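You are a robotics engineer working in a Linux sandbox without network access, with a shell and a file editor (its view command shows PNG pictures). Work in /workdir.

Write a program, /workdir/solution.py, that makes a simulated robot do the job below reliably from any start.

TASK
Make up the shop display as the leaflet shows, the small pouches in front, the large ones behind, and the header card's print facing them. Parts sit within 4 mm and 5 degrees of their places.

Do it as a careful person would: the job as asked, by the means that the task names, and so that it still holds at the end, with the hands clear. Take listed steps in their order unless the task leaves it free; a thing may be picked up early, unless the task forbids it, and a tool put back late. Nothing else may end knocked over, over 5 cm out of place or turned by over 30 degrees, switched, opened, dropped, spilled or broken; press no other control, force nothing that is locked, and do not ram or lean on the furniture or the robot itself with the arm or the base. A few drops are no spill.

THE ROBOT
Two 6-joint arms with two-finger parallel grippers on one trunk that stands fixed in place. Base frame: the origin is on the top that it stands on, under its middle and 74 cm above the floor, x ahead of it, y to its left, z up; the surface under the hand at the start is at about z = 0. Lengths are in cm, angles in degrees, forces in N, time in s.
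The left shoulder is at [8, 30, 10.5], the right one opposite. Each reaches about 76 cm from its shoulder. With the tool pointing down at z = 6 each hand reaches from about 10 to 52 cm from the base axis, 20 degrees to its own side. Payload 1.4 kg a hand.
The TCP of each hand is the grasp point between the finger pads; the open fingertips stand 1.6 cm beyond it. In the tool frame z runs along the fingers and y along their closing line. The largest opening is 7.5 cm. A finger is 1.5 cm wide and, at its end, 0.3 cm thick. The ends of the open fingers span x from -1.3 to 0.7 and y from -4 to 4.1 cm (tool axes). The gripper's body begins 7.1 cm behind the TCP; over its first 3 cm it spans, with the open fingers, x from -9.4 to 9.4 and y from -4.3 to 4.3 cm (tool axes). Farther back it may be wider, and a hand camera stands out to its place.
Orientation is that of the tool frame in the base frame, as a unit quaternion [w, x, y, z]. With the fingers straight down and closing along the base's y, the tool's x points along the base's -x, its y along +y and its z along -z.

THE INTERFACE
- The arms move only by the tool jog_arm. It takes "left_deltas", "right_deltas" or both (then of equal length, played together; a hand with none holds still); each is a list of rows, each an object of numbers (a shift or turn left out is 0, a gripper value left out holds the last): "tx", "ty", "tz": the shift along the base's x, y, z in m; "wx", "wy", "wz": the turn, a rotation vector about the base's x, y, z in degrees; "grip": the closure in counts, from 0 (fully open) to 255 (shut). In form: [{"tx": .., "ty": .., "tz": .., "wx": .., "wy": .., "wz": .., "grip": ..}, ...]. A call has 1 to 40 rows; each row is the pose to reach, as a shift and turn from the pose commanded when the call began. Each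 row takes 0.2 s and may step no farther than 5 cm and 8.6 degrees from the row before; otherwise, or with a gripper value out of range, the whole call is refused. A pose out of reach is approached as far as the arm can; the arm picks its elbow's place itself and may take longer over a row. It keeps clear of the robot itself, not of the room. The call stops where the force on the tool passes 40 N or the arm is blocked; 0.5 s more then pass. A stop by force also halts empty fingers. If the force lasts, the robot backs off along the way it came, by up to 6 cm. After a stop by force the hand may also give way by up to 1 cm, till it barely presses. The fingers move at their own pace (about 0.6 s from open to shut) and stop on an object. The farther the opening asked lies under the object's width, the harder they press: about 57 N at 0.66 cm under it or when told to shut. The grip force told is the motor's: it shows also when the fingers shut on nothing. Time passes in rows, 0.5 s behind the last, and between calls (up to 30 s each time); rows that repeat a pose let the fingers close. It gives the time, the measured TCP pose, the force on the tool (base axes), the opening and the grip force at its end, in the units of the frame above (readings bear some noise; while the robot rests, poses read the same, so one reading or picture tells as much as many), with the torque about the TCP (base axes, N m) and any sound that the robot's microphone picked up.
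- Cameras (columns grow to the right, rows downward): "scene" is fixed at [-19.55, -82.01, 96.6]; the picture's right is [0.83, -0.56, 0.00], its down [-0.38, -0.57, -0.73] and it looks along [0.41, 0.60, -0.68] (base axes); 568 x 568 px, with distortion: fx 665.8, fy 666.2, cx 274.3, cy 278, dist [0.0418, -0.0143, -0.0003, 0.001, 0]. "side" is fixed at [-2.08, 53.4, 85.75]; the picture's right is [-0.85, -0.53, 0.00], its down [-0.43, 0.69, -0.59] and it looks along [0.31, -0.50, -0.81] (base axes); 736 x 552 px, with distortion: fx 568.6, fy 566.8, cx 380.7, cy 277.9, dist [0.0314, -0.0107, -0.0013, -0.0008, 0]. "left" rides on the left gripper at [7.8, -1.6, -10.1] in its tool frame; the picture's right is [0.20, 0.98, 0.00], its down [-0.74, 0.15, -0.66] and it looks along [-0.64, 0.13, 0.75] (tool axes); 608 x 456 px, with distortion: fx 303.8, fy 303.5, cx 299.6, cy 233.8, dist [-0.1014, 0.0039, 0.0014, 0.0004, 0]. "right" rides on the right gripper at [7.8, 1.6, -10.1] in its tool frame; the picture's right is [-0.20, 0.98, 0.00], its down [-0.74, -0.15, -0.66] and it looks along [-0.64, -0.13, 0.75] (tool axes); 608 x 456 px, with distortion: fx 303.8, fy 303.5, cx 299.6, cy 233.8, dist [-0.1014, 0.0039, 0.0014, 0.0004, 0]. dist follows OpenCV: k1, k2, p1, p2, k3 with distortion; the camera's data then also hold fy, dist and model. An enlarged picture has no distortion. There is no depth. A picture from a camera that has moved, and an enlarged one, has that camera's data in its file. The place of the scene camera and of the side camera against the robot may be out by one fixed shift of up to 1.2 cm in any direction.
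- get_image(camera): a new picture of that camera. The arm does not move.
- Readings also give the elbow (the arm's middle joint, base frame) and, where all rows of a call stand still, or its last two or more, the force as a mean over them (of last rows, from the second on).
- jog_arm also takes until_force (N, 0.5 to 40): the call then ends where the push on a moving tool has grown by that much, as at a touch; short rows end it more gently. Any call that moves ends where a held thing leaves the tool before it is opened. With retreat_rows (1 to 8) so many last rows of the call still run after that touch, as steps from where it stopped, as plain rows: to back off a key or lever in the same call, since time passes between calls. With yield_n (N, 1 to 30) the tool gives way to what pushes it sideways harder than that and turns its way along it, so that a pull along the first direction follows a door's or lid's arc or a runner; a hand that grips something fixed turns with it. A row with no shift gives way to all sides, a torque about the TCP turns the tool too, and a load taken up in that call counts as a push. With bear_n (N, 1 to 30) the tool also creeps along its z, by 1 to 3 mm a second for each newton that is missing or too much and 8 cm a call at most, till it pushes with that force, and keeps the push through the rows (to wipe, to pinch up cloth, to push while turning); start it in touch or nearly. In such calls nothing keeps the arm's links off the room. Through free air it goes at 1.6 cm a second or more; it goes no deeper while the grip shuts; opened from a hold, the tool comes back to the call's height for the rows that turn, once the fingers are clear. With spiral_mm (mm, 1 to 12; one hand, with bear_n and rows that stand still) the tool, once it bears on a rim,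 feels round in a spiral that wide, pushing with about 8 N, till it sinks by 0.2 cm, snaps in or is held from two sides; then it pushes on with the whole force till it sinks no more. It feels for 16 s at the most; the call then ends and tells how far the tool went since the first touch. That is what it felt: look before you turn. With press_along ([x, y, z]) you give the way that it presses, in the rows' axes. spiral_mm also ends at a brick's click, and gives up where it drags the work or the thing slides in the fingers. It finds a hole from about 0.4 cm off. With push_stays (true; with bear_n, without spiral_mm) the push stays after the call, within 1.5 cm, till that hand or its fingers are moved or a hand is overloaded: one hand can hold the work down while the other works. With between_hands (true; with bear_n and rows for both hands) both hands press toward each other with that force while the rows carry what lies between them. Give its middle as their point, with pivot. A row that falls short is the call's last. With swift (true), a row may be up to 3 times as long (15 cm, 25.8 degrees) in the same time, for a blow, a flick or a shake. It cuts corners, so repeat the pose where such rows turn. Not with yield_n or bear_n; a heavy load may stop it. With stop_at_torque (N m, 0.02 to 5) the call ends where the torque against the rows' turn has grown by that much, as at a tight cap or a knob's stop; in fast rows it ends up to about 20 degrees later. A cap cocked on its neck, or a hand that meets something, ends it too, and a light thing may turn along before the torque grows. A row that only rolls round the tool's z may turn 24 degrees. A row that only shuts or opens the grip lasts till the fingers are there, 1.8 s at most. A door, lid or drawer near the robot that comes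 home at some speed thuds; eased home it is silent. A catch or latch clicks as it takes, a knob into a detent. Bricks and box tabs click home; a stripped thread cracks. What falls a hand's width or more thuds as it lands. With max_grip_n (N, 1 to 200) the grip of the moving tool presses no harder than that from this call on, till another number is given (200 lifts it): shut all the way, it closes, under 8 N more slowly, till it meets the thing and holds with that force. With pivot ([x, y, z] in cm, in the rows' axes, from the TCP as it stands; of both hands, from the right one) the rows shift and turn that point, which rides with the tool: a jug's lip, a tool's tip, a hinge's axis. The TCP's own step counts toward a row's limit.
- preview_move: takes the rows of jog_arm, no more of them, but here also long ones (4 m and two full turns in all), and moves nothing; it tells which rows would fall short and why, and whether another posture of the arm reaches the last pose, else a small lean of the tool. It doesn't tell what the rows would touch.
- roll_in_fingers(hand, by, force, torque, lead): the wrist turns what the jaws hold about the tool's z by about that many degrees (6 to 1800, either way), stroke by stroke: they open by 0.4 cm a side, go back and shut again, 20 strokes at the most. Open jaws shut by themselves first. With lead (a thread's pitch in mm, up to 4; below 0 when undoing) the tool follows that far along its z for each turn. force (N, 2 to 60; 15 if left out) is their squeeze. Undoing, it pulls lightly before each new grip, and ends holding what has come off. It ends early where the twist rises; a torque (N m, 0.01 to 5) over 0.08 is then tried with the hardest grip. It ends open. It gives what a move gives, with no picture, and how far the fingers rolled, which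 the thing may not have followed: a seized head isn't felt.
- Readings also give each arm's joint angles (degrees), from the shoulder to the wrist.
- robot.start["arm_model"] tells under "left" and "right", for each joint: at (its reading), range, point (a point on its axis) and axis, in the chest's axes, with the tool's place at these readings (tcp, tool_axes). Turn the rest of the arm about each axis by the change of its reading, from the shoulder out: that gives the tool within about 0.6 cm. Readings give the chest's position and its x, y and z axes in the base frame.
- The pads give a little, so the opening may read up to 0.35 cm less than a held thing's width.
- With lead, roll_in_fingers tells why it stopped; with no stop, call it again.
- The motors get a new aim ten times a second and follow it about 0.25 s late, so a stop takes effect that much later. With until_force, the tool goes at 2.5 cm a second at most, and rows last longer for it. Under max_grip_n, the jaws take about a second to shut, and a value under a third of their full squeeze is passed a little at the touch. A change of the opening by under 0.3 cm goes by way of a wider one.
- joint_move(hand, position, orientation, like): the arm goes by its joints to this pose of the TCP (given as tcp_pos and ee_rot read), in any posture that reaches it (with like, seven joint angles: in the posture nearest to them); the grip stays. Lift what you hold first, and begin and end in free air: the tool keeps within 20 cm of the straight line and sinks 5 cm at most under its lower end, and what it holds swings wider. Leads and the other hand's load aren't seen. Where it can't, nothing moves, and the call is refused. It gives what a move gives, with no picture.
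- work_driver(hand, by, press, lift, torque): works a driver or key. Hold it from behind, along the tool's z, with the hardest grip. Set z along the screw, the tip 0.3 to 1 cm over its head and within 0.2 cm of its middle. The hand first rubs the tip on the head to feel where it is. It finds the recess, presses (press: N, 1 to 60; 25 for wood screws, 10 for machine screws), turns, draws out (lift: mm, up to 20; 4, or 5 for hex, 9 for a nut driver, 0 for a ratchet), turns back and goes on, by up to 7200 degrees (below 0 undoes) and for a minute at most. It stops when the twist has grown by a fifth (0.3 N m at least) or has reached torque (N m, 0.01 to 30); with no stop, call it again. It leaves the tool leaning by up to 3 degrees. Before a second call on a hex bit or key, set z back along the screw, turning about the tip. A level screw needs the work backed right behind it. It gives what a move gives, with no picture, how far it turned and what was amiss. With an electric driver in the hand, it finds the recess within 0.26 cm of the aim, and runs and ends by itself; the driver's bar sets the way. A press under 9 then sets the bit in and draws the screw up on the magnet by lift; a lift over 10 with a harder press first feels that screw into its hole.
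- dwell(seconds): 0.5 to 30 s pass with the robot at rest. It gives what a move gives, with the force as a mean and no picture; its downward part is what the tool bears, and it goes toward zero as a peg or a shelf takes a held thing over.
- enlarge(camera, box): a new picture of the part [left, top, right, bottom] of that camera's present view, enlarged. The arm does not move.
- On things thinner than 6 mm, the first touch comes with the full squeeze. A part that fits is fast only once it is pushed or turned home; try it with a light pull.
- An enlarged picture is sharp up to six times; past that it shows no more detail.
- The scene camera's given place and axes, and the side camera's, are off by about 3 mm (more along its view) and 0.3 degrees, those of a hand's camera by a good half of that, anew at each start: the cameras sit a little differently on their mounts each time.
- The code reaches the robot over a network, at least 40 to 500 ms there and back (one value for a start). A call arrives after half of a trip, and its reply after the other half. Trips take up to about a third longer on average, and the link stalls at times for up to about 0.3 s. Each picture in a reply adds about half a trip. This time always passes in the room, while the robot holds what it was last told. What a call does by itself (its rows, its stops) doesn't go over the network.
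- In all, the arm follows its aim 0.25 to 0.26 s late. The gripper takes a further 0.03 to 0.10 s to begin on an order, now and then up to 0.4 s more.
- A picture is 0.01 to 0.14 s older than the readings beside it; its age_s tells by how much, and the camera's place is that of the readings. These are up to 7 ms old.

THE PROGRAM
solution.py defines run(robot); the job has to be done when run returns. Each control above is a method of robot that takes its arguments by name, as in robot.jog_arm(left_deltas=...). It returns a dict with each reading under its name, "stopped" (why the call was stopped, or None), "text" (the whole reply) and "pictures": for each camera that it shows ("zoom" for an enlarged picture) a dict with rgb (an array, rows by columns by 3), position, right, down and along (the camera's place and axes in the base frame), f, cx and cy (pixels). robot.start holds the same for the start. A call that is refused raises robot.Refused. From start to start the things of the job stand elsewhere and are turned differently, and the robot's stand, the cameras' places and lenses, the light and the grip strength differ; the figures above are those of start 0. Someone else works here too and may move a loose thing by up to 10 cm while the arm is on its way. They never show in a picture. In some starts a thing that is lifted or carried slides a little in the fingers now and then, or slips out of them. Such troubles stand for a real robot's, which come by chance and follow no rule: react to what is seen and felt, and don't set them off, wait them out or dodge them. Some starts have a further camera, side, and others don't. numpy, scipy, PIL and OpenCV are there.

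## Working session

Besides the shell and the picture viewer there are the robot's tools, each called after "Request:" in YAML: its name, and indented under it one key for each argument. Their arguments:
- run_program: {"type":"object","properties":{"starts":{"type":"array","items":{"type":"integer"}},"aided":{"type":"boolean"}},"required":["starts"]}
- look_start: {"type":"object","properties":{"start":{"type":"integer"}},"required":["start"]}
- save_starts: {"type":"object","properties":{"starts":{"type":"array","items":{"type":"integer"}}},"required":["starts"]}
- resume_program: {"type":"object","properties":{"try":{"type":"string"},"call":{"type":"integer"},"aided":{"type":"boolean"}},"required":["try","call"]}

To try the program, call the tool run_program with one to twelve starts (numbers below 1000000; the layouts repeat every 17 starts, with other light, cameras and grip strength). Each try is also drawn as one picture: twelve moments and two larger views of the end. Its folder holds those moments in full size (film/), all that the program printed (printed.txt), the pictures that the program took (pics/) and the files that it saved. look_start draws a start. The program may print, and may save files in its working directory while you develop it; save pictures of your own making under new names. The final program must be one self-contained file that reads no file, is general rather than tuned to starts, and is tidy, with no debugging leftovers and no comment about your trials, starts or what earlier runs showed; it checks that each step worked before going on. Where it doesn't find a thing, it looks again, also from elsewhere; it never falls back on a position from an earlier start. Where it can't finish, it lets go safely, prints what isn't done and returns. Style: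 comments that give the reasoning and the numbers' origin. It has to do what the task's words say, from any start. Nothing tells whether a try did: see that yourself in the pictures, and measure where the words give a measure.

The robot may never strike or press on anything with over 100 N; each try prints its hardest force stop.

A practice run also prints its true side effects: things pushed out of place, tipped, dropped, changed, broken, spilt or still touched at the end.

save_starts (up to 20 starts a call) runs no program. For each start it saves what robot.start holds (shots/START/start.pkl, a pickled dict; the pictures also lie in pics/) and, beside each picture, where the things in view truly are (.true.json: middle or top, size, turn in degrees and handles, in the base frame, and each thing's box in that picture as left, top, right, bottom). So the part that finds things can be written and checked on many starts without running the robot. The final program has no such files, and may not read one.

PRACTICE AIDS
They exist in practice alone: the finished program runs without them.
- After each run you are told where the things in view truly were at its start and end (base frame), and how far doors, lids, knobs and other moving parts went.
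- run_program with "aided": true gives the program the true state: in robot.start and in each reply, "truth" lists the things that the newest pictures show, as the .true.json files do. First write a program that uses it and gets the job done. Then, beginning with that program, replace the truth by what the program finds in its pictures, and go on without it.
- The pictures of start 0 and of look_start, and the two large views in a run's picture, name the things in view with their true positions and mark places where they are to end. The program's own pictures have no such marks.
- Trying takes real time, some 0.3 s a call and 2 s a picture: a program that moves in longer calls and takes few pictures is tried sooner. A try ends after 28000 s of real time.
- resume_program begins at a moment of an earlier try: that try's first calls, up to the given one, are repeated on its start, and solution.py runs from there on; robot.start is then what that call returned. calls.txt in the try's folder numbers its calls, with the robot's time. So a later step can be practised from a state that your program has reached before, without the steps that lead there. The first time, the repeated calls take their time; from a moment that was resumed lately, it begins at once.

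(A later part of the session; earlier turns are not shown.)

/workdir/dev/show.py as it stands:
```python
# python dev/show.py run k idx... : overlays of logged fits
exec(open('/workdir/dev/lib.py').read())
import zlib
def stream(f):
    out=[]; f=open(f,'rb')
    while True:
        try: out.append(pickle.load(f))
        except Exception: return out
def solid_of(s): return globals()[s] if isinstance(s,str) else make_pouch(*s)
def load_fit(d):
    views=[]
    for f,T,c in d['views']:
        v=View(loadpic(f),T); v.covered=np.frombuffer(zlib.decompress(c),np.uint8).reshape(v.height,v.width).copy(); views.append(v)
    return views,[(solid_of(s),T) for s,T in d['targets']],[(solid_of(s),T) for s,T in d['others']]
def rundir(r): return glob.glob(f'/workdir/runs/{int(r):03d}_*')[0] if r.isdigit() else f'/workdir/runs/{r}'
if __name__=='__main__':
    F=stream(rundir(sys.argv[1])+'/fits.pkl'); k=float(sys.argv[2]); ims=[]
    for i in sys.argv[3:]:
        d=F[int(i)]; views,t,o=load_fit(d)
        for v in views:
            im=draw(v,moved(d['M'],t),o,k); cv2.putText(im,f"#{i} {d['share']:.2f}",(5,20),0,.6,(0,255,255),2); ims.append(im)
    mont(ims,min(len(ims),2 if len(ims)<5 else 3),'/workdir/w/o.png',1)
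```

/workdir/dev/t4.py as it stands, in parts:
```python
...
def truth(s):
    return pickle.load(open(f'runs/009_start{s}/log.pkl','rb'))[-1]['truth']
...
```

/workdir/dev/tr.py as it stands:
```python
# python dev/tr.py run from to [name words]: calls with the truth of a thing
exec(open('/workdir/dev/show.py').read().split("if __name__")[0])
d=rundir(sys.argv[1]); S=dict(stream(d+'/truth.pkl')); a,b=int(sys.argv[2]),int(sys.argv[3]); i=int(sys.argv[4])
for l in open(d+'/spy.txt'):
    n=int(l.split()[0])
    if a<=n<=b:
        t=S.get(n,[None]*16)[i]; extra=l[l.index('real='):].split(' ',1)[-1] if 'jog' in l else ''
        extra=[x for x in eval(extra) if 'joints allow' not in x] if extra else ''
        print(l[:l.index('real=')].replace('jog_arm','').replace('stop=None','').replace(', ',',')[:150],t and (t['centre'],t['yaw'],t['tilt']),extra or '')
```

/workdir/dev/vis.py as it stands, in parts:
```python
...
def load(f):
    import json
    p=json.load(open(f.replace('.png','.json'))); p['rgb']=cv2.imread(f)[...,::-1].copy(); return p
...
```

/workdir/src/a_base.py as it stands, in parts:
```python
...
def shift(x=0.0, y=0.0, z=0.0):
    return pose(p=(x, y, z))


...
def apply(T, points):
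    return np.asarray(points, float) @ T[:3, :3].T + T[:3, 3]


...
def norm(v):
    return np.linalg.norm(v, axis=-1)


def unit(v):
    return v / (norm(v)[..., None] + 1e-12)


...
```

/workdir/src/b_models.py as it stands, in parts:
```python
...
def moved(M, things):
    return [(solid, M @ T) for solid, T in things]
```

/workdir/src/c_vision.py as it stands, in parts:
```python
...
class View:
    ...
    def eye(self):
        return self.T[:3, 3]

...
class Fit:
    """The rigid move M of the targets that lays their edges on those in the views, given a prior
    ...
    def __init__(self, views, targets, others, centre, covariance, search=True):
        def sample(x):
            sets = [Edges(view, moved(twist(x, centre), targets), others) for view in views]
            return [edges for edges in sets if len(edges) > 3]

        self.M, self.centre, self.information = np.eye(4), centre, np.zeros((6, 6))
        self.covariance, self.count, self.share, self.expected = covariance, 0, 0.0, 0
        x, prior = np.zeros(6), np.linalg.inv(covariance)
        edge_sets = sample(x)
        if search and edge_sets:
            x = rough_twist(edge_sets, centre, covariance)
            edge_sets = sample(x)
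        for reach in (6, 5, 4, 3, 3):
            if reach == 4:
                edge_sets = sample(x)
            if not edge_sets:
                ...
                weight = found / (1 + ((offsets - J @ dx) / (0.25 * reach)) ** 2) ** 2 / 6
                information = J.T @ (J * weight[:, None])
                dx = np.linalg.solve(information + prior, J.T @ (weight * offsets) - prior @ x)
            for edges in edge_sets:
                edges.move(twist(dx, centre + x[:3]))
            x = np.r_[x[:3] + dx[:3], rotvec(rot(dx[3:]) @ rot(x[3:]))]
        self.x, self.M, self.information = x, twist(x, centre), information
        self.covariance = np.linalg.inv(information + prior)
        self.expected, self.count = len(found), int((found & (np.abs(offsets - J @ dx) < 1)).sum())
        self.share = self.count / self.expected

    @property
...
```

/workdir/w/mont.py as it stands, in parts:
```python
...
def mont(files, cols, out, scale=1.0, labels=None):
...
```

```bash
cd /workdir; python - <<'EOF'
exec(open('/workdir/dev/show.py').read().split("if __name__")[0])
S=stream(rundir('017_start1')+'/truth.pkl'); print([t['name'] for t in S[-1][1]])
EOF
python dev/tr.py 017_start1 556 601 6 | cut -c1-200; grep -h "measure" runs/017_start[16]/log.txt | cut -c1-200 | awk '{$1=$2=$3=""; print}' | sed 's/measure<//; s/views=//' | head -80
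```

```text
['display tray', 'short divider', 'short divider', 'short divider', 'long divider', 'long divider', 'header card', 'small blue pouch', 'small orange pouch', 'small red pouch', 'small green pouch', 'medium blue pouch', 'medium orange pouch', 'medium red pouch', 'medium green pouch', 'large blue pouch']
556 t=913.8  left rows=6  tcp=[36.77,38.68,15.38] F=[-1.3,-1.1,0.2] M=[0.06,0.04,0.05] op=4.54 gf=0.1   ([37.9, 40.3, 9.0], -88.0, 5) 
557 t=915.0  left rows=3  tcp=[36.87,39.05,15.07] F=[-0.2,-0.8,-0.5] M=[0.0,0.0,0.07] op=4.54 gf=0.0   ([37.9, 40.3, 9.0], -88.0, 5) 
558 t=916.3  left rows=3  tcp=[37.14,39.11,15.42] F=[-1.2,-0.3,-0.6] M=[0.03,-0.04,-0.02] op=4.54 gf=0.1   ([37.9, 40.3, 9.0], -88.0, 5) 
559 t=917.6  left rows=3  tcp=[37.23,40.01,13.26] F=[4.2,0.9,2.5] M=[0.02,0.03,0.01] op=4.54 gf=0.1   ([37.9, 40.3, 9.0], -88.0, 5) 
560 t=918.8  left rows=3  tcp=[37.21,39.97,12.78] F=[0.5,0.4,1.2] M=[-0.01,0.02,0.04] op=4.54 gf=0.1   ([37.9, 40.3, 9.0], -88.0, 5) 
561 t=920.1  left rows=3  tcp=[37.17,39.88,12.75] F=[1.4,0.8,0.5] M=[0.02,-0.01,0.0] op=4.54 gf=0.1   ([37.9, 40.3, 9.0], -88.0, 5) 
562 t=921.7  left rows=3 255 tcp=[36.99,39.88,12.76] F=[1.1,1.1,0.7] M=[0.01,-0.07,0.0] op=0.24 gf=52.3   ([37.1, 40.2, 9.1], -88.0, 2) 
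563 t=923.2  left rows=4  tcp=[36.99,39.92,15.18] F=[-3.3,-0.4,-2.8] M=[0.04,-0.03,0.01] op=0.24 gf=52.5   ([37.2, 40.2, 11.2], -89.0, 3) 
564 t=925.1  left rows=6  tcp=[36.4,39.67,18.28] F=[-0.7,-0.2,-1.8] M=[0.0,-0.08,0.0] op=0.24 gf=52.3   ([36.8, 40.1, 14.5], -88.0, 6) 
565 t=930.3  left rows=22  tcp=[25.92,29.67,25.81] F=[0.1,1.3,-1.7] M=[0.05,-0.04,-0.02] op=0.24 gf=52.4   ([27.0, 30.0, 22.1], 149.0, 19) 
566 t=933.7  left rows=14  tcp=[20.09,12.34,19.36] F=[-3.6,1.9,-3.8] M=[-0.01,-0.05,0.07] op=0.24 gf=52.4   ([19.6, 11.3, 15.0], 92.0, 3) 
567 t=935.0  left rows=3  tcp=[20.57,12.5,17.2] F=[-0.1,-1.4,1.2] M=[0.06,0.0,0.04] op=0.24 gf=52.3   ([20.1, 11.6, 12.7], 92.0, 3) 
568 get_image {'camera': 'left'}  ([20.1, 11.6, 12.7], 92.0, 3) 
569 get_image {'camera': 'right'}  ([20.1, 11.6, 12.7], 92.0, 3) 
570 enlarge {'camera': 'scene','box': [180,172,376,381]}  ([20.1, 11.6, 12.7], 92.0, 3) 
571 enlarge {'camera': 'side','box': [200,176,448,418]}  ([20.1, 11.6, 12.7], 92.0, 3) 
572 t=939.1  left rows=2  tcp=[20.63,12.49,17.57] F=[-3.1,0.3,-3.8] M=[-0.05,-0.06,0.04] op=0.24 gf=52.1   ([20.2, 11.5, 13.2], 92.0, 4) 
573 t=940.4  left rows=3  tcp=[20.61,12.49,17.67] F=[-0.4,0.0,-0.7] M=[0.03,-0.04,0.02] op=0.24 gf=52.4   ([20.2, 11.4, 13.3], 92.0, 4) 
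574 t=941.6  left rows=3  tcp=[20.6,12.47,17.68] F=[-0.9,-0.1,-1.6] M=[0.01,0.01,0.02] op=0.24 gf=52.1   ([20.2, 11.4, 13.3], 92.0, 5) 
575 t=942.9  left rows=3  tcp=[20.63,12.49,17.69] F=[-1.3,-0.4,-1.3] M=[0.0,-0.01,0.0] op=0.24 gf=52.1   ([20.2, 11.4, 13.3], 92.0, 4) 
576 get_image {'camera': 'left'}  ([20.2, 11.4, 13.3], 92.0, 4) 
577 get_image {'camera': 'right'}  ([20.2, 11.4, 13.3], 92.0, 4) 
578 enlarge {'camera': 'scene','box': [180,172,376,381]}  ([20.2, 11.4, 13.3], 92.0, 4) 
579 enlarge {'camera': 'side','box': [200,180,448,419]}  ([20.2, 11.4, 13.3], 92.0, 4) 
580 t=947.1  left rows=1  tcp=[20.59,12.46,17.71] F=[0.0,0.2,-1.2] M=[0.02,-0.01,-0.03] op=0.24 gf=52.0   ([20.2, 11.4, 13.3], 92.0, 4) 
581 t=948.4  left rows=3  tcp=[20.46,12.25,17.7] F=[0.2,1.3,-0.4] M=[0.0,0.04,-0.01] op=0.24 gf=51.8   ([20.1, 11.2, 13.3], 93.0, 4) 
582 t=949.6  left rows=3  tcp=[20.6,12.22,17.72] F=[0.5,0.5,0.6] M=[0.02,0.04,0.03] op=0.24 gf=52.7   ([20.2, 11.2, 13.3], 92.0, 5) 
583 t=950.9  left rows=3  tcp=[20.57,12.29,17.58] F=[0.5,-1.0,0.3] M=[0.03,0.01,0.0] op=0.24 gf=52.1   ([20.2, 11.2, 13.2], 92.0, 5) 
584 t=952.0  left rows=2  tcp=[20.59,12.35,16.65] F=[0.7,-2.2,2.3] M=[0.05,0.05,0.06] op=0.24 gf=52.5   ([20.2, 11.3, 12.3], 92.0, 4) 
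585 t=953.2  left rows=3  tcp=[20.49,12.3,16.66] F=[1.5,0.1,-0.7] M=[0.02,0.02,-0.01] op=0.24 gf=52.5   ([20.2, 11.3, 12.3], 92.0, 4) 
586 t=954.5  left rows=3  tcp=[20.51,12.32,16.83] F=[1.0,-0.9,0.1] M=[0.03,0.04,-0.04] op=0.24 gf=52.5   ([20.2, 11.3, 12.5], 92.0, 5) 
587 t=955.3  left rows=1  tcp=[20.53,12.51,17.02] F=[1.5,-0.6,0.6] M=[-0.04,0.0,0.01] op=0.24 gf=52.2   ([20.1, 11.4, 12.7], 92.0, 5) 
588 t=956.6  left rows=3  tcp=[20.48,12.68,16.75] F=[-0.9,-0.1,0.2] M=[-0.03,0.04,0.04] op=0.24 gf=52.6   ([20.1, 11.6, 12.4], 92.0, 5) 
589 t=957.9  left rows=3  tcp=[20.54,12.39,15.85] F=[0.3,0.3,1.1] M=[-0.01,0.05,-0.04] op=0.24 gf=52.6   ([20.2, 11.5, 11.5], 92.0, 4) 
590 t=959.1  left rows=3  tcp=[20.5,12.22,15.63] F=[0.4,1.4,-1.2] M=[-0.03,0.06,-0.02] op=0.24 gf=52.3   ([20.1, 11.4, 11.2], 92.0, 4) 
591 t=960.4  left rows=3  tcp=[20.55,12.25,15.63] F=[0.1,-0.8,-0.4] M=[0.02,0.01,-0.04] op=0.24 gf=52.4   ([20.1, 11.4, 11.2], 92.0, 4) 
592 t=962.1  left rows=5  tcp=[20.8,11.97,14.18] F=[0.3,0.2,3.8] M=[0.11,0.17,-0.08] op=0.24 gf=52.7   ([20.4, 11.2, 9.7], 92.0, 3) 
593 t=963.3  left rows=3  tcp=[21.0,11.97,13.29] F=[1.0,-0.3,5.4] M=[0.43,0.17,-0.04] op=0.24 gf=52.3   ([20.5, 11.1, 8.9], 92.0, 2) 
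594 t=964.4  left rows=2  tcp=[21.02,11.94,13.26] F=[-1.1,-0.4,8.9] M=[0.45,0.15,-0.05] op=0.24 gf=52.1   ([20.5, 11.1, 8.8], 92.0, 2) 
595 get_image {'camera': 'left'}  ([20.5, 11.1, 8.8], 92.0, 2) 
596 get_image {'camera': 'right'}  ([20.5, 11.1, 8.8], 92.0, 2) 
597 enlarge {'camera': 'scene','box': [180,189,368,381]}  ([20.5, 11.1, 8.8], 92.0, 2) 
598 enlarge {'camera': 'side','box': [207,212,448,419]}  ([20.5, 11.1, 8.8], 92.0, 2) 
599 t=967.8  left rows=1  tcp=[20.93,11.89,13.29] F=[-0.5,1.4,-1.7] M=[0.03,0.05,-0.09] op=0.24 gf=52.6   ([20.5, 11.1, 8.8], 92.0, 2) 
600 t=969.2  left rows=3 167 tcp=[20.99,11.94,13.31] F=[-1.0,0.8,-0.8] M=[0.01,0.0,-0.01] op=2.62 gf=0.0   ([20.5, 11.1, 8.9], 92.0, 2) 
601 t=971.1  left rows=6  tcp=[20.41,14.41,20.43] F=[-1.4,0.0,-4.8] M=[-0.05,-0.08,0.0] op=2.62 gf=0.0   ([20.5, 11.1, 8.9], 92.0, 2) 
   fit#66 insert<g LONG 4 share=0.84 n=274 x=[ 0.03 -0.05 0.14 0.35 0.01 -0.02] sd=[0.04 0.06 0.06 0.26 0.42 0.15] 0.3s
   fit#71 insert<g LONG 4 share=0.82 n=251 x=[ 0.01 -0. -0. 0.04 0. 0.01] sd=[0.04 0.06 0.06 0.27 0.44 0.16] 0.2s
   fit#76 insert<g LONG 4 share=0.75 n=136 x=[ 0.02 -0.04 -0.06 0.22 -0.02 0.07] sd=[0.06 0.09 0.12 0.48 0.78 0.29] 0.3s
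   fit#83 insert<g LONG 4 share=0.84 n=139 x=[ 0.02 0.1 0.09 -0.05 0.13 -0.04] sd=[0.04 0.09 0.09 0.35 0.61 0.23] 0.2s
   fit#88 insert<g LONG 4 share=0.79 n=124 x=[-0. 0. 0.04 0.05 0.1 -0.03] sd=[0.05 0.09 0.1 0.36 0.62 0.24] 0.2s
   fit#93 insert<g LONG 4 share=0.80 n=101 x=[-0. -0.02 -0.03 -0.23 -0.04 -0. ] sd=[0.13 0.1 0.15 0.49 0.79 0.45] 0.2s
   fit#100 insert<g SHORT 4 share=0.80 n=321 x=[-0.17 0.03 0.15 0.06 -0.1 0.06] sd=[0.04 0.02 0.02 0.46 0.19 0.19] 0.2s
   fit#105 insert<g SHORT 4 share=0.78 n=316 x=[ 0.01 -0.01 -0.01 0.01 -0.01 -0.05] sd=[0.04 0.02 0.02 0.46 0.21 0.19] 0.2s
   fit#110 insert<g SHORT 4 share=0.88 n=259 x=[ 0.01 0. -0.06 0.05 -0.2 -0.03] sd=[0.06 0.02 0.02 0.52 0.21 0.2 ] 0.2s
   fit#117 insert<g SHORT 4 share=0.87 n=309 x=[ 0. 0.02 -0.07 0.07 -0.47 -0.12] sd=[0.04 0.02 0.02 0.47 0.19 0.23] 0.2s
   fit#122 insert<g SHORT 4 share=0.87 n=319 x=[ 0.01 -0. -0. 0.02 0.05 -0.03] sd=[0.04 0.02 0.02 0.46 0.2 0.21] 0.2s
   fit#127 insert<g SHORT 4 share=0.76 n=205 x=[0.02 0.04 0.01 0.2 0.09 0.19] sd=[0.06 0.04 0.03 0.61 0.29 0.39] 0.3s
   fit#134 insert<g SHORT 4 share=0.93 n=295 x=[-0. 0.04 -0.09 -0.09 0.28 -0.09] sd=[0.04 0.02 0.02 0.46 0.22 0.22] 0.2s
   fit#139 insert<g SHORT 4 share=0.95 n=296 x=[ 0.02 -0. -0. -0.02 0.03 0. ] sd=[0.04 0.03 0.02 0.46 0.22 0.22] 0.2s
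   fit#144 insert<g SHORT 4 share=0.78 n=193 x=[-0.02 -0.01 0.04 -0.06 0.13 -0.05] sd=[0.07 0.04 0.03 0.55 0.3 0.37] 0.2s
   fit#148 follow_up<views_of_tray<remeasure TRAY 1 share=0.96 n=702 x=[ 0.13 -0.24 0.07 -0.13 0.02 0.14] sd=[0.02 0.03 0.03 0.13 0.2 0.12] 0.3s
   fit#149 remeasure<stand (7.2, 4) 1 share=0.97 n=57 x=[-0.01 -0.07 0.12 0.05 -0.14 -0.01] sd=[0.1 0.09 0.12 0.98 0.91 0.61] 0.1s
   fit#153 follow_up<views_of_tray<remeasure TRAY 1 share=0.89 n=648 x=[ 0.22 -0.02 0.12 -0.08 0.05 -0.33] sd=[0.02 0.02 0.02 0.12 0.19 0.12] 0.3s
   fit#154 remeasure<stand (7.2, 5) 1 share=0.97 n=60 x=[ 0.01 -0.05 0.11 0.16 -0.02 0.02] sd=[0.1 0.09 0.1 0.99 0.92 0.63] 0.1s
   fit#158 follow_up<views_of_tray<remeasure TRAY 1 share=0.89 n=789 x=[-0.21 0.42 -0.01 -0.29 -0.02 0.46] sd=[0.02 0.02 0.03 0.21 0.21 0.1 ] 0.4s
   fit#159 remeasure<stand (7.2, 6) 1 share=0.90 n=44 x=[-0.1 -0.07 -0.04 0.4 -0.33 0. ] sd=[0.09 0.1 0.2 0.9 0.94 0.6 ] 0.1s
   fit#163 follow_up<views_of_tray<remeasure TRAY 1 share=0.82 n=583 x=[ 0.02 -0.13 -0.03 -0.13 0.01 -0.54] sd=[0.03 0.03 0.03 0.14 0.25 0.14] 0.4s
   fit#164 remeasure<stand (7.2, 7) 1 share=0.95 n=58 x=[-0.04 0.05 0.11 -0.4 -0.2 -0.03] sd=[0.11 0.09 0.1 0.96 0.98 0.63] 0.1s
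   fit#168 follow_up<views_of_tray<remeasure TRAY 1 share=0.83 n=649 x=[-0.13 -0.29 -0.04 -0.21 -0.11 0.38] sd=[0.02 0.03 0.03 0.17 0.22 0.1 ] 0.3s
   fit#169 remeasure<stand (9.0, 4) 1 share=0.97 n=38 x=[-0.02 0.04 -0. 0.08 0.18 0. ] sd=[0.1 0.08 0.27 0.67 0.96 0.61] 0.1s
   fit#173 follow_up<views_of_tray<remeasure TRAY 1 share=0.75 n=688 x=[ 0.26 -0.02 0.02 -0.07 -0.11 -0.47] sd=[0.02 0.02 0.02 0.15 0.21 0.09] 0.3s
   fit#174 remeasure<stand (9.0, 5) 1 share=0.90 n=52 x=[ 0.03 -0.02 0.14 0.22 -0.24 -0. ] sd=[0.11 0.1 0.14 0.83 0.77 0.61] 0.0s
   fit#178 follow_up<views_of_tray<remeasure TRAY 1 share=0.72 n=551 x=[-0.09 0.17 0.09 -0.15 -0.21 0.03] sd=[0.03 0.02 0.03 0.2 0.23 0.13] 0.3s
   fit#179 remeasure<stand (9.0, 6) 1 share=0.99 n=67 x=[-0.07 -0.15 0.11 -0.24 0.1 -0.02] sd=[0.1 0.09 0.1 0.78 0.76 0.63] 0.1s
   fit#183 follow_up<views_of_tray<remeasure TRAY 1 share=0.65 n=502 x=[ 0.01 0.08 0.02 -0.09 -0.17 0.47] sd=[0.03 0.03 0.04 0.17 0.28 0.12] 0.5s
   fit#184 remeasure<stand (9.0, 7) 1 share=0.97 n=67 x=[ 0.01 0.02 0. -0.33 -0.39 0. ] sd=[0.11 0.09 0.08 0.78 0.83 0.65] 0.1s
   fit#188 follow_up<views_of_tray<remeasure TRAY 1 share=0.74 n=530 x=[ 0.08 -0.28 -0.04 -0.03 -0. -0.34] sd=[0.03 0.03 0.04 0.21 0.25 0.11] 0.5s
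   fit#189 remeasure<stand (10.8, 4) 1 share=0.83 n=39 x=[ 0.03 -0.02 0.05 -0.01 -0.21 -0.01] sd=[0.1 0.1 0.16 0.81 0.85 0.6 ] 0.1s
   fit#193 follow_up<views_of_tray<remeasure TRAY 1 share=0.66 n=515 x=[ 0.06 0.03 0.02 -0.16 -0.14 -0.18] sd=[0.03 0.02 0.04 0.19 0.22 0.12] 0.6s
   fit#194 remeasure<stand (10.8, 5) 1 share=0.89 n=51 x=[ 0.01 -0.07 -0.01 -0.24 -0.22 -0.03] sd=[0.11 0.1 0.13 0.75 0.7 0.61] 0.1s
   fit#198 follow_up<views_of_tray<remeasure TRAY 1 share=0.64 n=507 x=[-0.11 0.19 0.04 0.03 -0.23 0.33] sd=[0.03 0.02 0.04 0.22 0.19 0.14] 0.6s
   fit#199 remeasure<stand (10.8, 6) 1 share=0.94 n=60 x=[-0.05 -0.1 0.1 -0.18 0.22 0. ] sd=[0.1 0.1 0.1 0.68 0.65 0.63] 0.1s
   fit#203 follow_up<views_of_tray<remeasure TRAY 1 share=0.68 n=341 x=[-0.09 0.15 0.07 0.06 -0.2 0.04] sd=[0.05 0.03 0.05 0.29 0.23 0.21] 0.5s
   fit#204 remeasure<stand (10.8, 7) 1 share=0.99 n=67 x=[ 0.07 0. -0.01 0.04 -0.14 -0.02] sd=[0.08 0.12 0.08 0.8 0.59 0.65] 0.1s
   fit#211 insert<g HEADER 4 share=0.67 n=134 x=[-0.09 0.23 -0.69 -0.81 0.48 -0.1 ] sd=[0.07 0.09 0.1 0.54 0.24 0.32] 0.2s
   fit#216 insert<g HEADER 4 share=0.75 n=135 x=[ 0.18 0.13 -0.32 0.02 -0.19 -0.01] sd=[0.05 0.08 0.06 0.41 0.41 0.26] 0.2s
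   fit#221 insert<g HEADER 3 share=0.86 n=77 x=[ 0. -0.06 0.01 0.13 -0.09 0.02] sd=[0.12 0.11 0.06 0.35 0.62 0.48] 0.1s
   fit#62 insert<g LONG 4 share=0.75 n=214 x=[ 0.1 0.11 0.05 0.62 -0.08 0.03] sd=[0.04 0.06 0.09 0.37 0.47 0.15] 0.3s
   fit#67 insert<g LONG 4 share=0.72 n=196 x=[0. 0.01 0. 0. 0.02 0.01] sd=[0.04 0.07 0.09 0.38 0.48 0.16] 0.2s
   fit#72 insert<g LONG 4 share=0.75 n=117 x=[-0.01 -0.03 0.19 -0.69 0.05 -0.15] sd=[0.05 0.09 0.13 0.54 0.79 0.22] 0.3s
   fit#79 insert<g LONG 4 share=0.87 n=159 x=[ 0.08 0.01 0.08 -0.18 0.11 -0.02] sd=[0.05 0.05 0.11 0.44 0.64 0.21] 0.2s
   fit#84 insert<g LONG 4 share=0.84 n=150 x=[ 0.01 -0.01 -0.01 -0.02 0.06 -0.05] sd=[0.05 0.06 0.12 0.47 0.62 0.21] 0.2s
   fit#89 insert<g LONG 4 share=0.88 n=99 x=[-0.02 0. 0. -0.2 -0.02 -0.04] sd=[0.07 0.08 0.15 0.57 0.79 0.29] 0.2s
   fit#96 insert<g SHORT 4 share=0.94 n=217 x=[ 0.14 0.11 -0.13 -0.05 0.05 0.01] sd=[0.05 0.03 0.04 0.47 0.41 0.24] 0.2s
   fit#101 insert<g SHORT 4 share=0.89 n=211 x=[ 0. 0.01 0.01 -0.06 -0.16 0.07] sd=[0.06 0.03 0.04 0.47 0.42 0.23] 0.2s
   fit#106 insert<g SHORT 4 share=0.78 n=156 x=[-0.02 -0.02 0.05 -0.04 0.04 -0.13] sd=[0.07 0.03 0.05 0.51 0.47 0.27] 0.2s
   fit#113 insert<g SHORT 4 share=0.90 n=246 x=[ 0.1 0.1 0. -0.06 0.44 -0.1 ] sd=[0.06 0.02 0.04 0.44 0.34 0.21] 0.2s
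   fit#118 insert<g SHORT 4 share=0.88 n=239 x=[-0.01 -0.02 0.04 -0.1 -0.03 -0.12] sd=[0.05 0.03 0.04 0.45 0.35 0.22] 0.2s
   fit#123 insert<g SHORT 4 share=0.88 n=214 x=[-0.06 -0. 0.03 -0.04 -0.02 -0.02] sd=[0.07 0.02 0.04 0.48 0.35 0.21] 0.2s
   fit#130 insert<g SHORT 4 share=0.85 n=252 x=[ 0.04 0.12 0.07 -0.12 0.14 -0.06] sd=[0.05 0.03 0.04 0.45 0.35 0.23] 0.2s
   fit#135 insert<g SHORT 4 share=0.84 n=232 x=[ 0.02 0.01 0.02 -0.07 -0.08 0.06] sd=[0.05 0.03 0.04 0.47 0.34 0.24] 0.2s
   fit#140 insert<g SHORT 4 share=0.94 n=224 x=[-0.01 -0.01 -0.01 -0.03 0.2 -0.06] sd=[0.06 0.03 0.04 0.51 0.36 0.24] 0.2s
   fit#144 follow_up<views_of_tray<remeasure TRAY 1 share=0.88 n=710 x=[-0.04 -0.12 0.07 0.21 0.07 -0.19] sd=[0.03 0.02 0.03 0.23 0.16 0.12] 0.2s
   fit#145 remeasure<stand (7.2, 4) 1 share=0.81 n=47 x=[-0.01 -0. 0.13 0.18 -0.24 -0. ] sd=[0.15 0.1 0.19 0.98 1.08 0.62] 0.1s
   fit#149 follow_up<views_of_tray<remeasure TRAY 1 share=0.82 n=792 x=[-0.03 0.02 0.04 0.29 -0.06 0.1 ] sd=[0.02 0.02 0.03 0.17 0.16 0.1 ] 0.4s
   fit#150 remeasure<stand (7.2, 5) 1 share=0.96 n=45 x=[ 0.06 0.04 0.1 0.24 -0.31 -0. ] sd=[0.11 0.09 0.16 0.94 0.96 0.6 ] 0.1s
   fit#154 follow_up<views_of_tray<remeasure TRAY 1 share=0.67 n=737 x=[0.15 0.12 0.04 0.03 0.01 0.23] sd=[0.02 0.01 0.03 0.15 0.16 0.09] 0.4s
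   fit#155 remeasure<stand (7.2, 6) 1 share=0.96 n=46 x=[ 0.05 0.03 0.14 -0.09 0. 0. ] sd=[0.09 0.11 0.18 1.03 0.9 0.6 ] 0.1s
   fit#159 follow_up<views_of_tray<remeasure TRAY 1 share=0.82 n=632 x=[-0.06 -0.12 -0.01 0.03 -0.11 -0.08] sd=[0.03 0.02 0.04 0.23 0.2 0.12] 0.3s
   fit#160 remeasure<stand (7.2, 7) 1 share=1.00 n=46 x=[-0.01 0.01 0.14 -0.27 -0.23 -0. ] sd=[0.08 0.1 0.17 0.92 0.92 0.6 ] 0.1s
   fit#164 follow_up<views_of_tray<remeasure TRAY 1 share=0.85 n=482 x=[-0.1 0.05 0.1 0.28 0.03 -0.17] sd=[0.04 0.02 0.05 0.24 0.21 0.19] 0.3s
   fit#165 remeasure<stand (9.0, 4) 1 share=0.93 n=65 x=[ 0.03 0.02 -0. 0.07 -0.14 -0. ] sd=[0.11 0.08 0.1 0.76 0.81 0.63] 0.1s
   fit#169 follow_up<views_of_tray<remeasure TRAY 1 share=0.86 n=658 x=[ 0.06 -0.05 0.1 0.16 -0.12 0.04] sd=[0.02 0.02 0.03 0.22 0.21 0.12] 0.3s
   fit#170 remeasure<stand (9.0, 5) 1 share=0.91 n=52 x=[-0.01 0. 0.04 0.38 -0.33 -0.01] sd=[0.09 0.11 0.13 0.85 0.71 0.61] 0.1s
   fit#174 follow_up<views_of_tray<remeasure TRAY 1 share=0.85 n=683 x=[-0.06 0.07 0.05 0.16 -0. 0.14] sd=[0.02 0.02 0.03 0.23 0.23 0.1 ] 0.2s
   fit#175 remeasure<stand (9.0, 6) 1 share=0.89 n=33 x=[-0.02 0.06 0.03 0.04 -0.05 -0. ] sd=[0.08 0.1 0.29 0.82 0.77 0.61] 0.0s
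   fit#179 follow_up<views_of_tray<remeasure TRAY 1 share=0.76 n=594 x=[ 0.17 -0.04 -0. 0.14 -0.52 -0.04] sd=[0.02 0.03 0.03 0.19 0.2 0.1 ] 0.3s
   fit#180 remeasure<stand (9.0, 7) 1 share=1.00 n=49 x=[-0.05 -0.06 0.02 0.4 -0.32 -0. ] sd=[0.09 0.1 0.15 0.83 0.7 0.6 ] 0.0s
   fit#184 follow_up<views_of_tray<remeasure TRAY 1 share=0.81 n=349 x=[ 0.02 0. 0.04 0.3 -0.05 -0.25] sd=[0.07 0.04 0.08 0.29 0.46 0.34] 0.3s
   fit#185 remeasure<stand (10.8, 4) 1 share=0.96 n=72 x=[ 0.03 0.03 0.21 0.23 -0.55 -0. ] sd=[0.13 0.06 0.08 0.54 0.82 0.65] 0.1s
   fit#189 follow_up<views_of_tray<remeasure TRAY 1 share=0.75 n=396 x=[-0.1 0.04 0.03 0.35 -0.07 0.52] sd=[0.03 0.03 0.05 0.3 0.27 0.2 ] 0.3s
   fit#190 remeasure<stand (10.8, 5) 1 share=0.93 n=63 x=[ 0.02 0.03 0.11 -0.02 -0.2 -0.03] sd=[0.1 0.11 0.1 0.72 0.64 0.63] 0.1s
   fit#194 follow_up<views_of_tray<remeasure TRAY 1 share=0.75 n=570 x=[-0.03 -0.01 -0. 0.45 -0.07 0.37] sd=[0.02 0.03 0.03 0.24 0.23 0.15] 0.5s
   fit#195 remeasure<stand (10.8, 6) 1 share=0.91 n=61 x=[-0.04 -0.02 0.01 0.13 0.17 0.04] sd=[0.1 0.11 0.1 0.73 0.64 0.63] 0.1s
   fit#199 follow_up<views_of_tray<remeasure TRAY 1 share=0.64 n=539 x=[ 0.05 -0.01 0.06 0.19 -0.03 -0.42] sd=[0.02 0.04 0.04 0.19 0.23 0.11] 0.5s
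```

```bash
cd /workdir; python dev/show.py 017_start1 1.3 217 207 198 183
```

```text
(no output)
```

View /workdir/w/o.png

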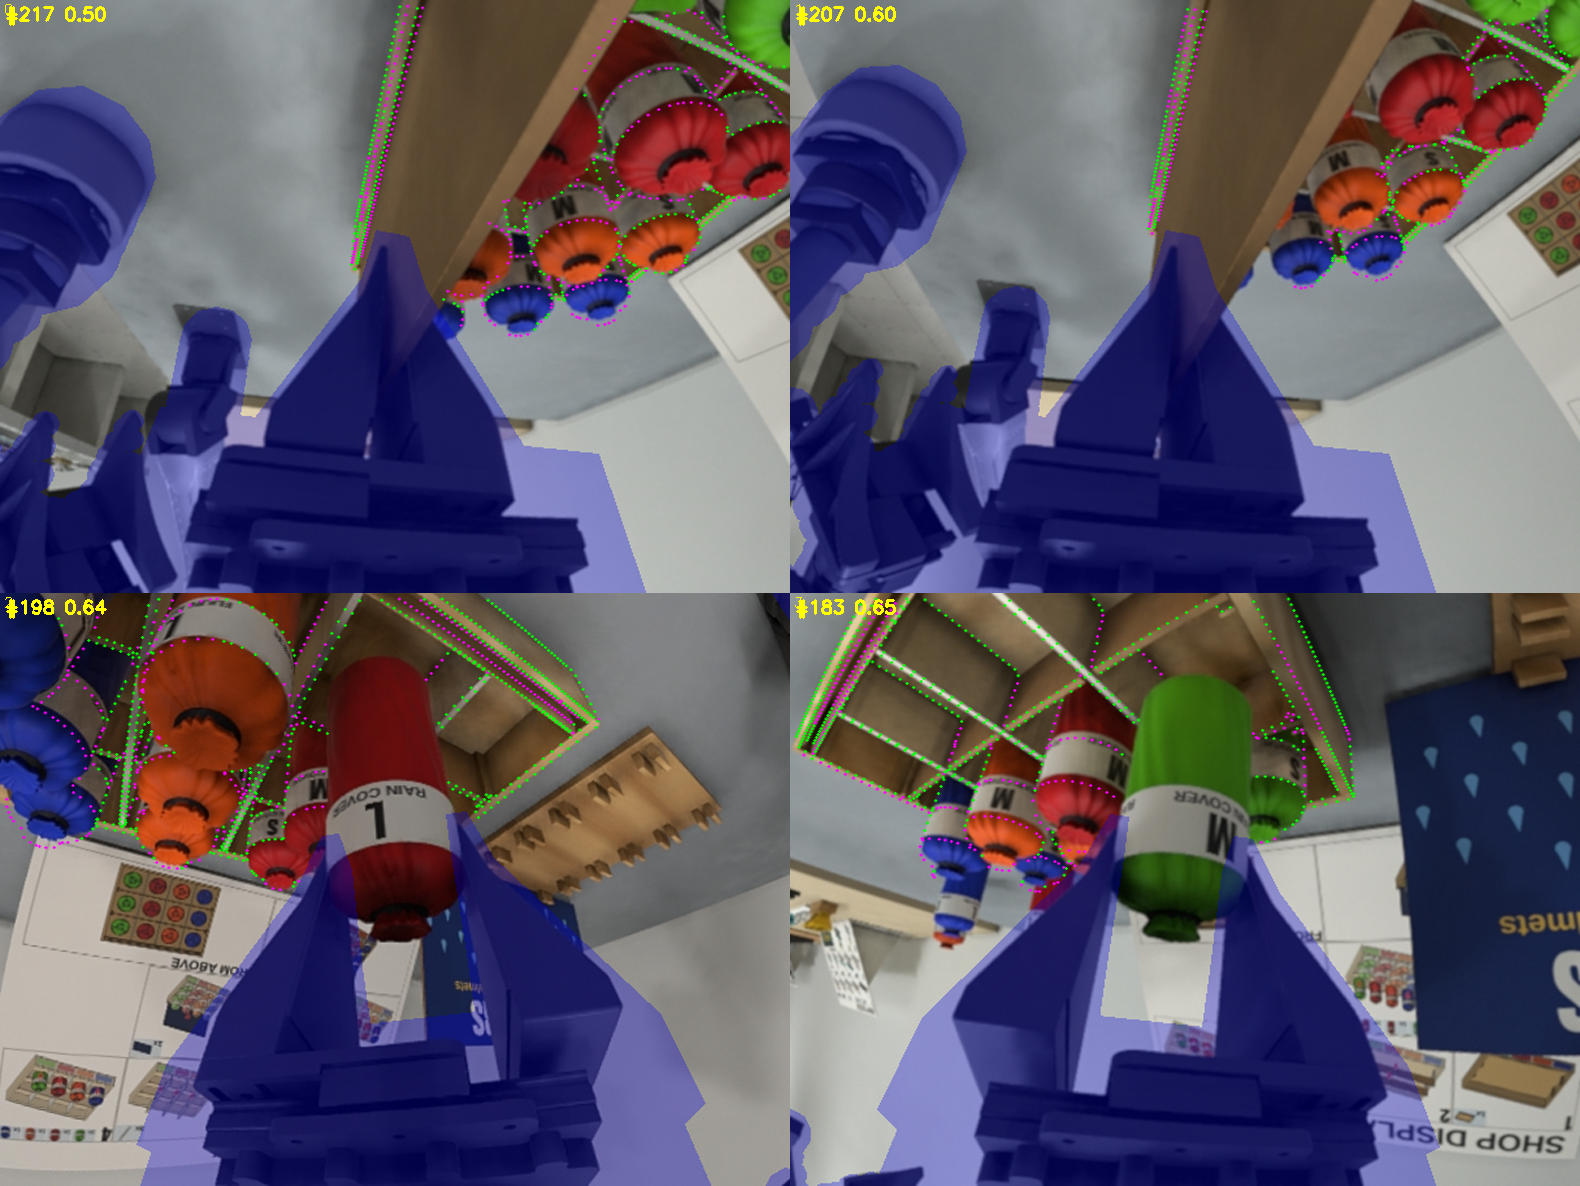

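```bash
cd /workdir; cp -r src w/src_bak2; python - <<'EOF'
import re
s=open('src/c_vision.py').read()
s=s.replace("""        self.covariance, self.count, self.share, self.expected = covariance, 0, 0.0, 0
""","""        self.covariance, self.count, self.share, self.worst, self.expected = covariance, 0, 0.0, 0.0, 0
""")
s=s.replace("""        self.expected, self.count = len(found), int((found & (np.abs(offsets - J @ dx) < 1)).sum())
        self.share = self.count / self.expected
""","""        agree = found & (np.abs(offsets - J @ dx) < 1)
        self.expected, self.count, self.share = len(found), int(agree.sum()), agree.mean()
        J = unit(J[:, :2])
        self.worst = np.linalg.eigvals(np.linalg.solve(J.T @ J + 4 * np.eye(2), J[agree].T @ J[agree] + 2 * np.eye(2))).real.min()
""")
open('src/c_vision.py','w').write(s)
EOF
cat > dev/q1.py <<'EOF'
exec(open('/workdir/dev/show.py').read().split("if __name__")[0])
rng=np.random.default_rng(1); R=[]
for run in sys.argv[1:]:
    F=stream(rundir(run)+'/fits.pkl')
    for i,d in enumerate(F):
        if 'best_fitting' in d['who'] or 'calibrate' in d['who'] or d['targets'][0][0] not in('TRAY','RACK') or d['share']<0.45 or i%2: continue
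        views,t,o=load_fit(d); f=Fit(views,t,o,d['centre'],d['cov'])
        T=t[0][1]; row=[f.share,f.worst,f.count]
        for k in range(2):
            a=rng.integers(4)*np.pi/2+rng.normal()*0.08; r=rng.uniform(2.5,8)
            M=shift(*(T[:3,:3]@(r*np.cos(a),r*np.sin(a),0)))
            g=Fit(views,moved(M,t),o,d['centre'],d['cov']); err=norm(apply(g.M@M,T[:3,3])-apply(f.M,T[:3,3]))
            row+=[g.share,g.worst,g.count,err]
        R.append((run,i,d['who'][0],d['targets'][0][0],row))
pickle.dump(R,open('w/q1_%s.pkl'%sys.argv[1],'wb'))
EOF
(timeout 550 python dev/q1.py 017_start1 017_start8 017_start5 &  timeout 550 python dev/q1.py 017_start6 012_start0 017_start4; wait); python - <<'EOF'
import pickle,glob,numpy as np
np.set_printoptions(precision=2,suppress=True,linewidth=200)
R=sum((pickle.load(open(f,'rb')) for f in glob.glob('/workdir/w/q1_*.pkl')),[])
for n in ('TRAY','RACK'):
    A=np.array([r[4] for r in R if r[3]==n]); print(n,len(A))
    print(' true share',np.percentile(A[:,0],[0,2,10,50]),'worst',np.percentile(A[:,1],[0,2,10,50]))
    B=np.vstack([A[:,3:7],A[:,7:11]]); B=B[(B[:,3]>1)&(B[:,2]>20)]
    print(' false share',np.percentile(B[:,0],[50,90,98,100]),'worst',np.percentile(B[:,1],[50,90,98,100]),len(B))
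    print(B[np.argsort(-B[:,1])[:8]])
    print([(r[:3],np.round(r[4][:3],2)) for r in R if r[3]==n and r[4][1]<0.52])
EOF
```

```text
TRAY 82
 true share [0.57 0.61 0.69 0.87] worst [0.5  0.55 0.62 0.82]
 false share [0.42 0.61 0.76 0.85] worst [0.19 0.44 0.61 0.7 ] 161
[[  0.78   0.7  234.     6.43]
 [  0.76   0.66 296.     6.37]
 [  0.77   0.63 257.     6.37]
 [  0.85   0.61 485.     6.36]
 [  0.74   0.61 240.     6.28]
 [  0.65   0.57 133.     6.68]
 [  0.53   0.53 276.     6.26]
 [  0.62   0.53 165.     6.39]]
[(('017_start8', 132, 'register'), array([  0.57,   0.5 , 228.  ]))]
RACK 7
 true share [0.69 0.7  0.72 0.78] worst [0.63 0.63 0.65 0.71]
 false share [0.42 0.63 0.64 0.64] worst [0.21 0.41 0.52 0.55] 11
[[  0.63   0.55 527.     3.57]
 [  0.42   0.41 278.     3.6 ]
 [  0.38   0.36 201.     3.52]
 [  0.41   0.29 283.     7.21]
 [  0.32   0.25 155.     3.86]
 [  0.23   0.21 159.     7.21]
 [  0.64   0.12 383.     3.62]
 [  0.55   0.09 329.     6.26]]
[]Traceback (most recent call last):
  File "/workdir/dev/q1.py", line 7, in <module>
    views,t,o=load_fit(d); f=Fit(views,t,o,d['centre'],d['cov'])
              ~~~~~~~~^^^
  File "<string>", line 13, in load_fit
  File "<string>", line 9, in loadpic
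FileNotFoundError: [Errno 2] No such file or directory: '/workdir/runs/012_start0/pics/007_zoom.json'
```

```bash
cd /workdir; grep -n "LONG\|MOVE\|!!" runs/017_start5/log.txt | cut -c1-200; cat > w/two.py <<'EOF'
exec(open('/workdir/dev/show.py').read().split("if __name__")[0])
ims=[]
for a in sys.argv[1:]:
    r,i=a.split(':'); d=stream(rundir(r)+'/fits.pkl')[int(i)]; views,t,o=load_fit(d)
    for v in views: ims.append(cv2.resize(v.rgb[...,::-1],(608,456)))
mont(ims,4,'/workdir/w/o.png',.75)
EOF
I=$(grep -o "fit#[0-9]* measure.* LONG" runs/017_start5/log.txt | head -1 | sed 's/fit#\([0-9]*\).*/\1/'); python w/two.py 017_start5:$I 017_start1:66 017_start6:62
```

```text
38:[37 t=109 r=171] === MOVE long divider 1
42:[42 t=124 r=187]    fit#57 sight<fetch<g LONG views=1 share=0.91 n=83 x=[ 0.   -0.01 -0.    0.   -0.    0.01] sd=[0.05 0.13 0.05 0.18 0.52 0.16] 0.1s
51:[55 t=142 r=227]    fit#62 measure<insert<g LONG views=4 share=0.62 n=176 x=[ 0.04 -0.1   0.07  0.62 -0.13 -0.  ] sd=[0.06 0.07 0.07 0.37 0.57 0.26] 0.3s
57:[64 t=151 r=249]    fit#67 measure<insert<g LONG views=4 share=0.56 n=145 x=[ 0.58  0.19 -0.08 -0.33 -0.68  0.39] sd=[0.05 0.09 0.11 0.51 0.64 0.29] 0.3s
68:[84 t=173 r=294]    fit#72 measure<insert<g LONG views=4 share=0.44 n=118 x=[ 0.06 -0.09 -0.21  1.4  -0.22  0.31] sd=[0.05 0.18 0.11 0.52 0.57 0.31] 0.3s
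69:[84 t=173 r=294] !! insert Trouble("the long divider 1 isn't seen in the fingers")
```

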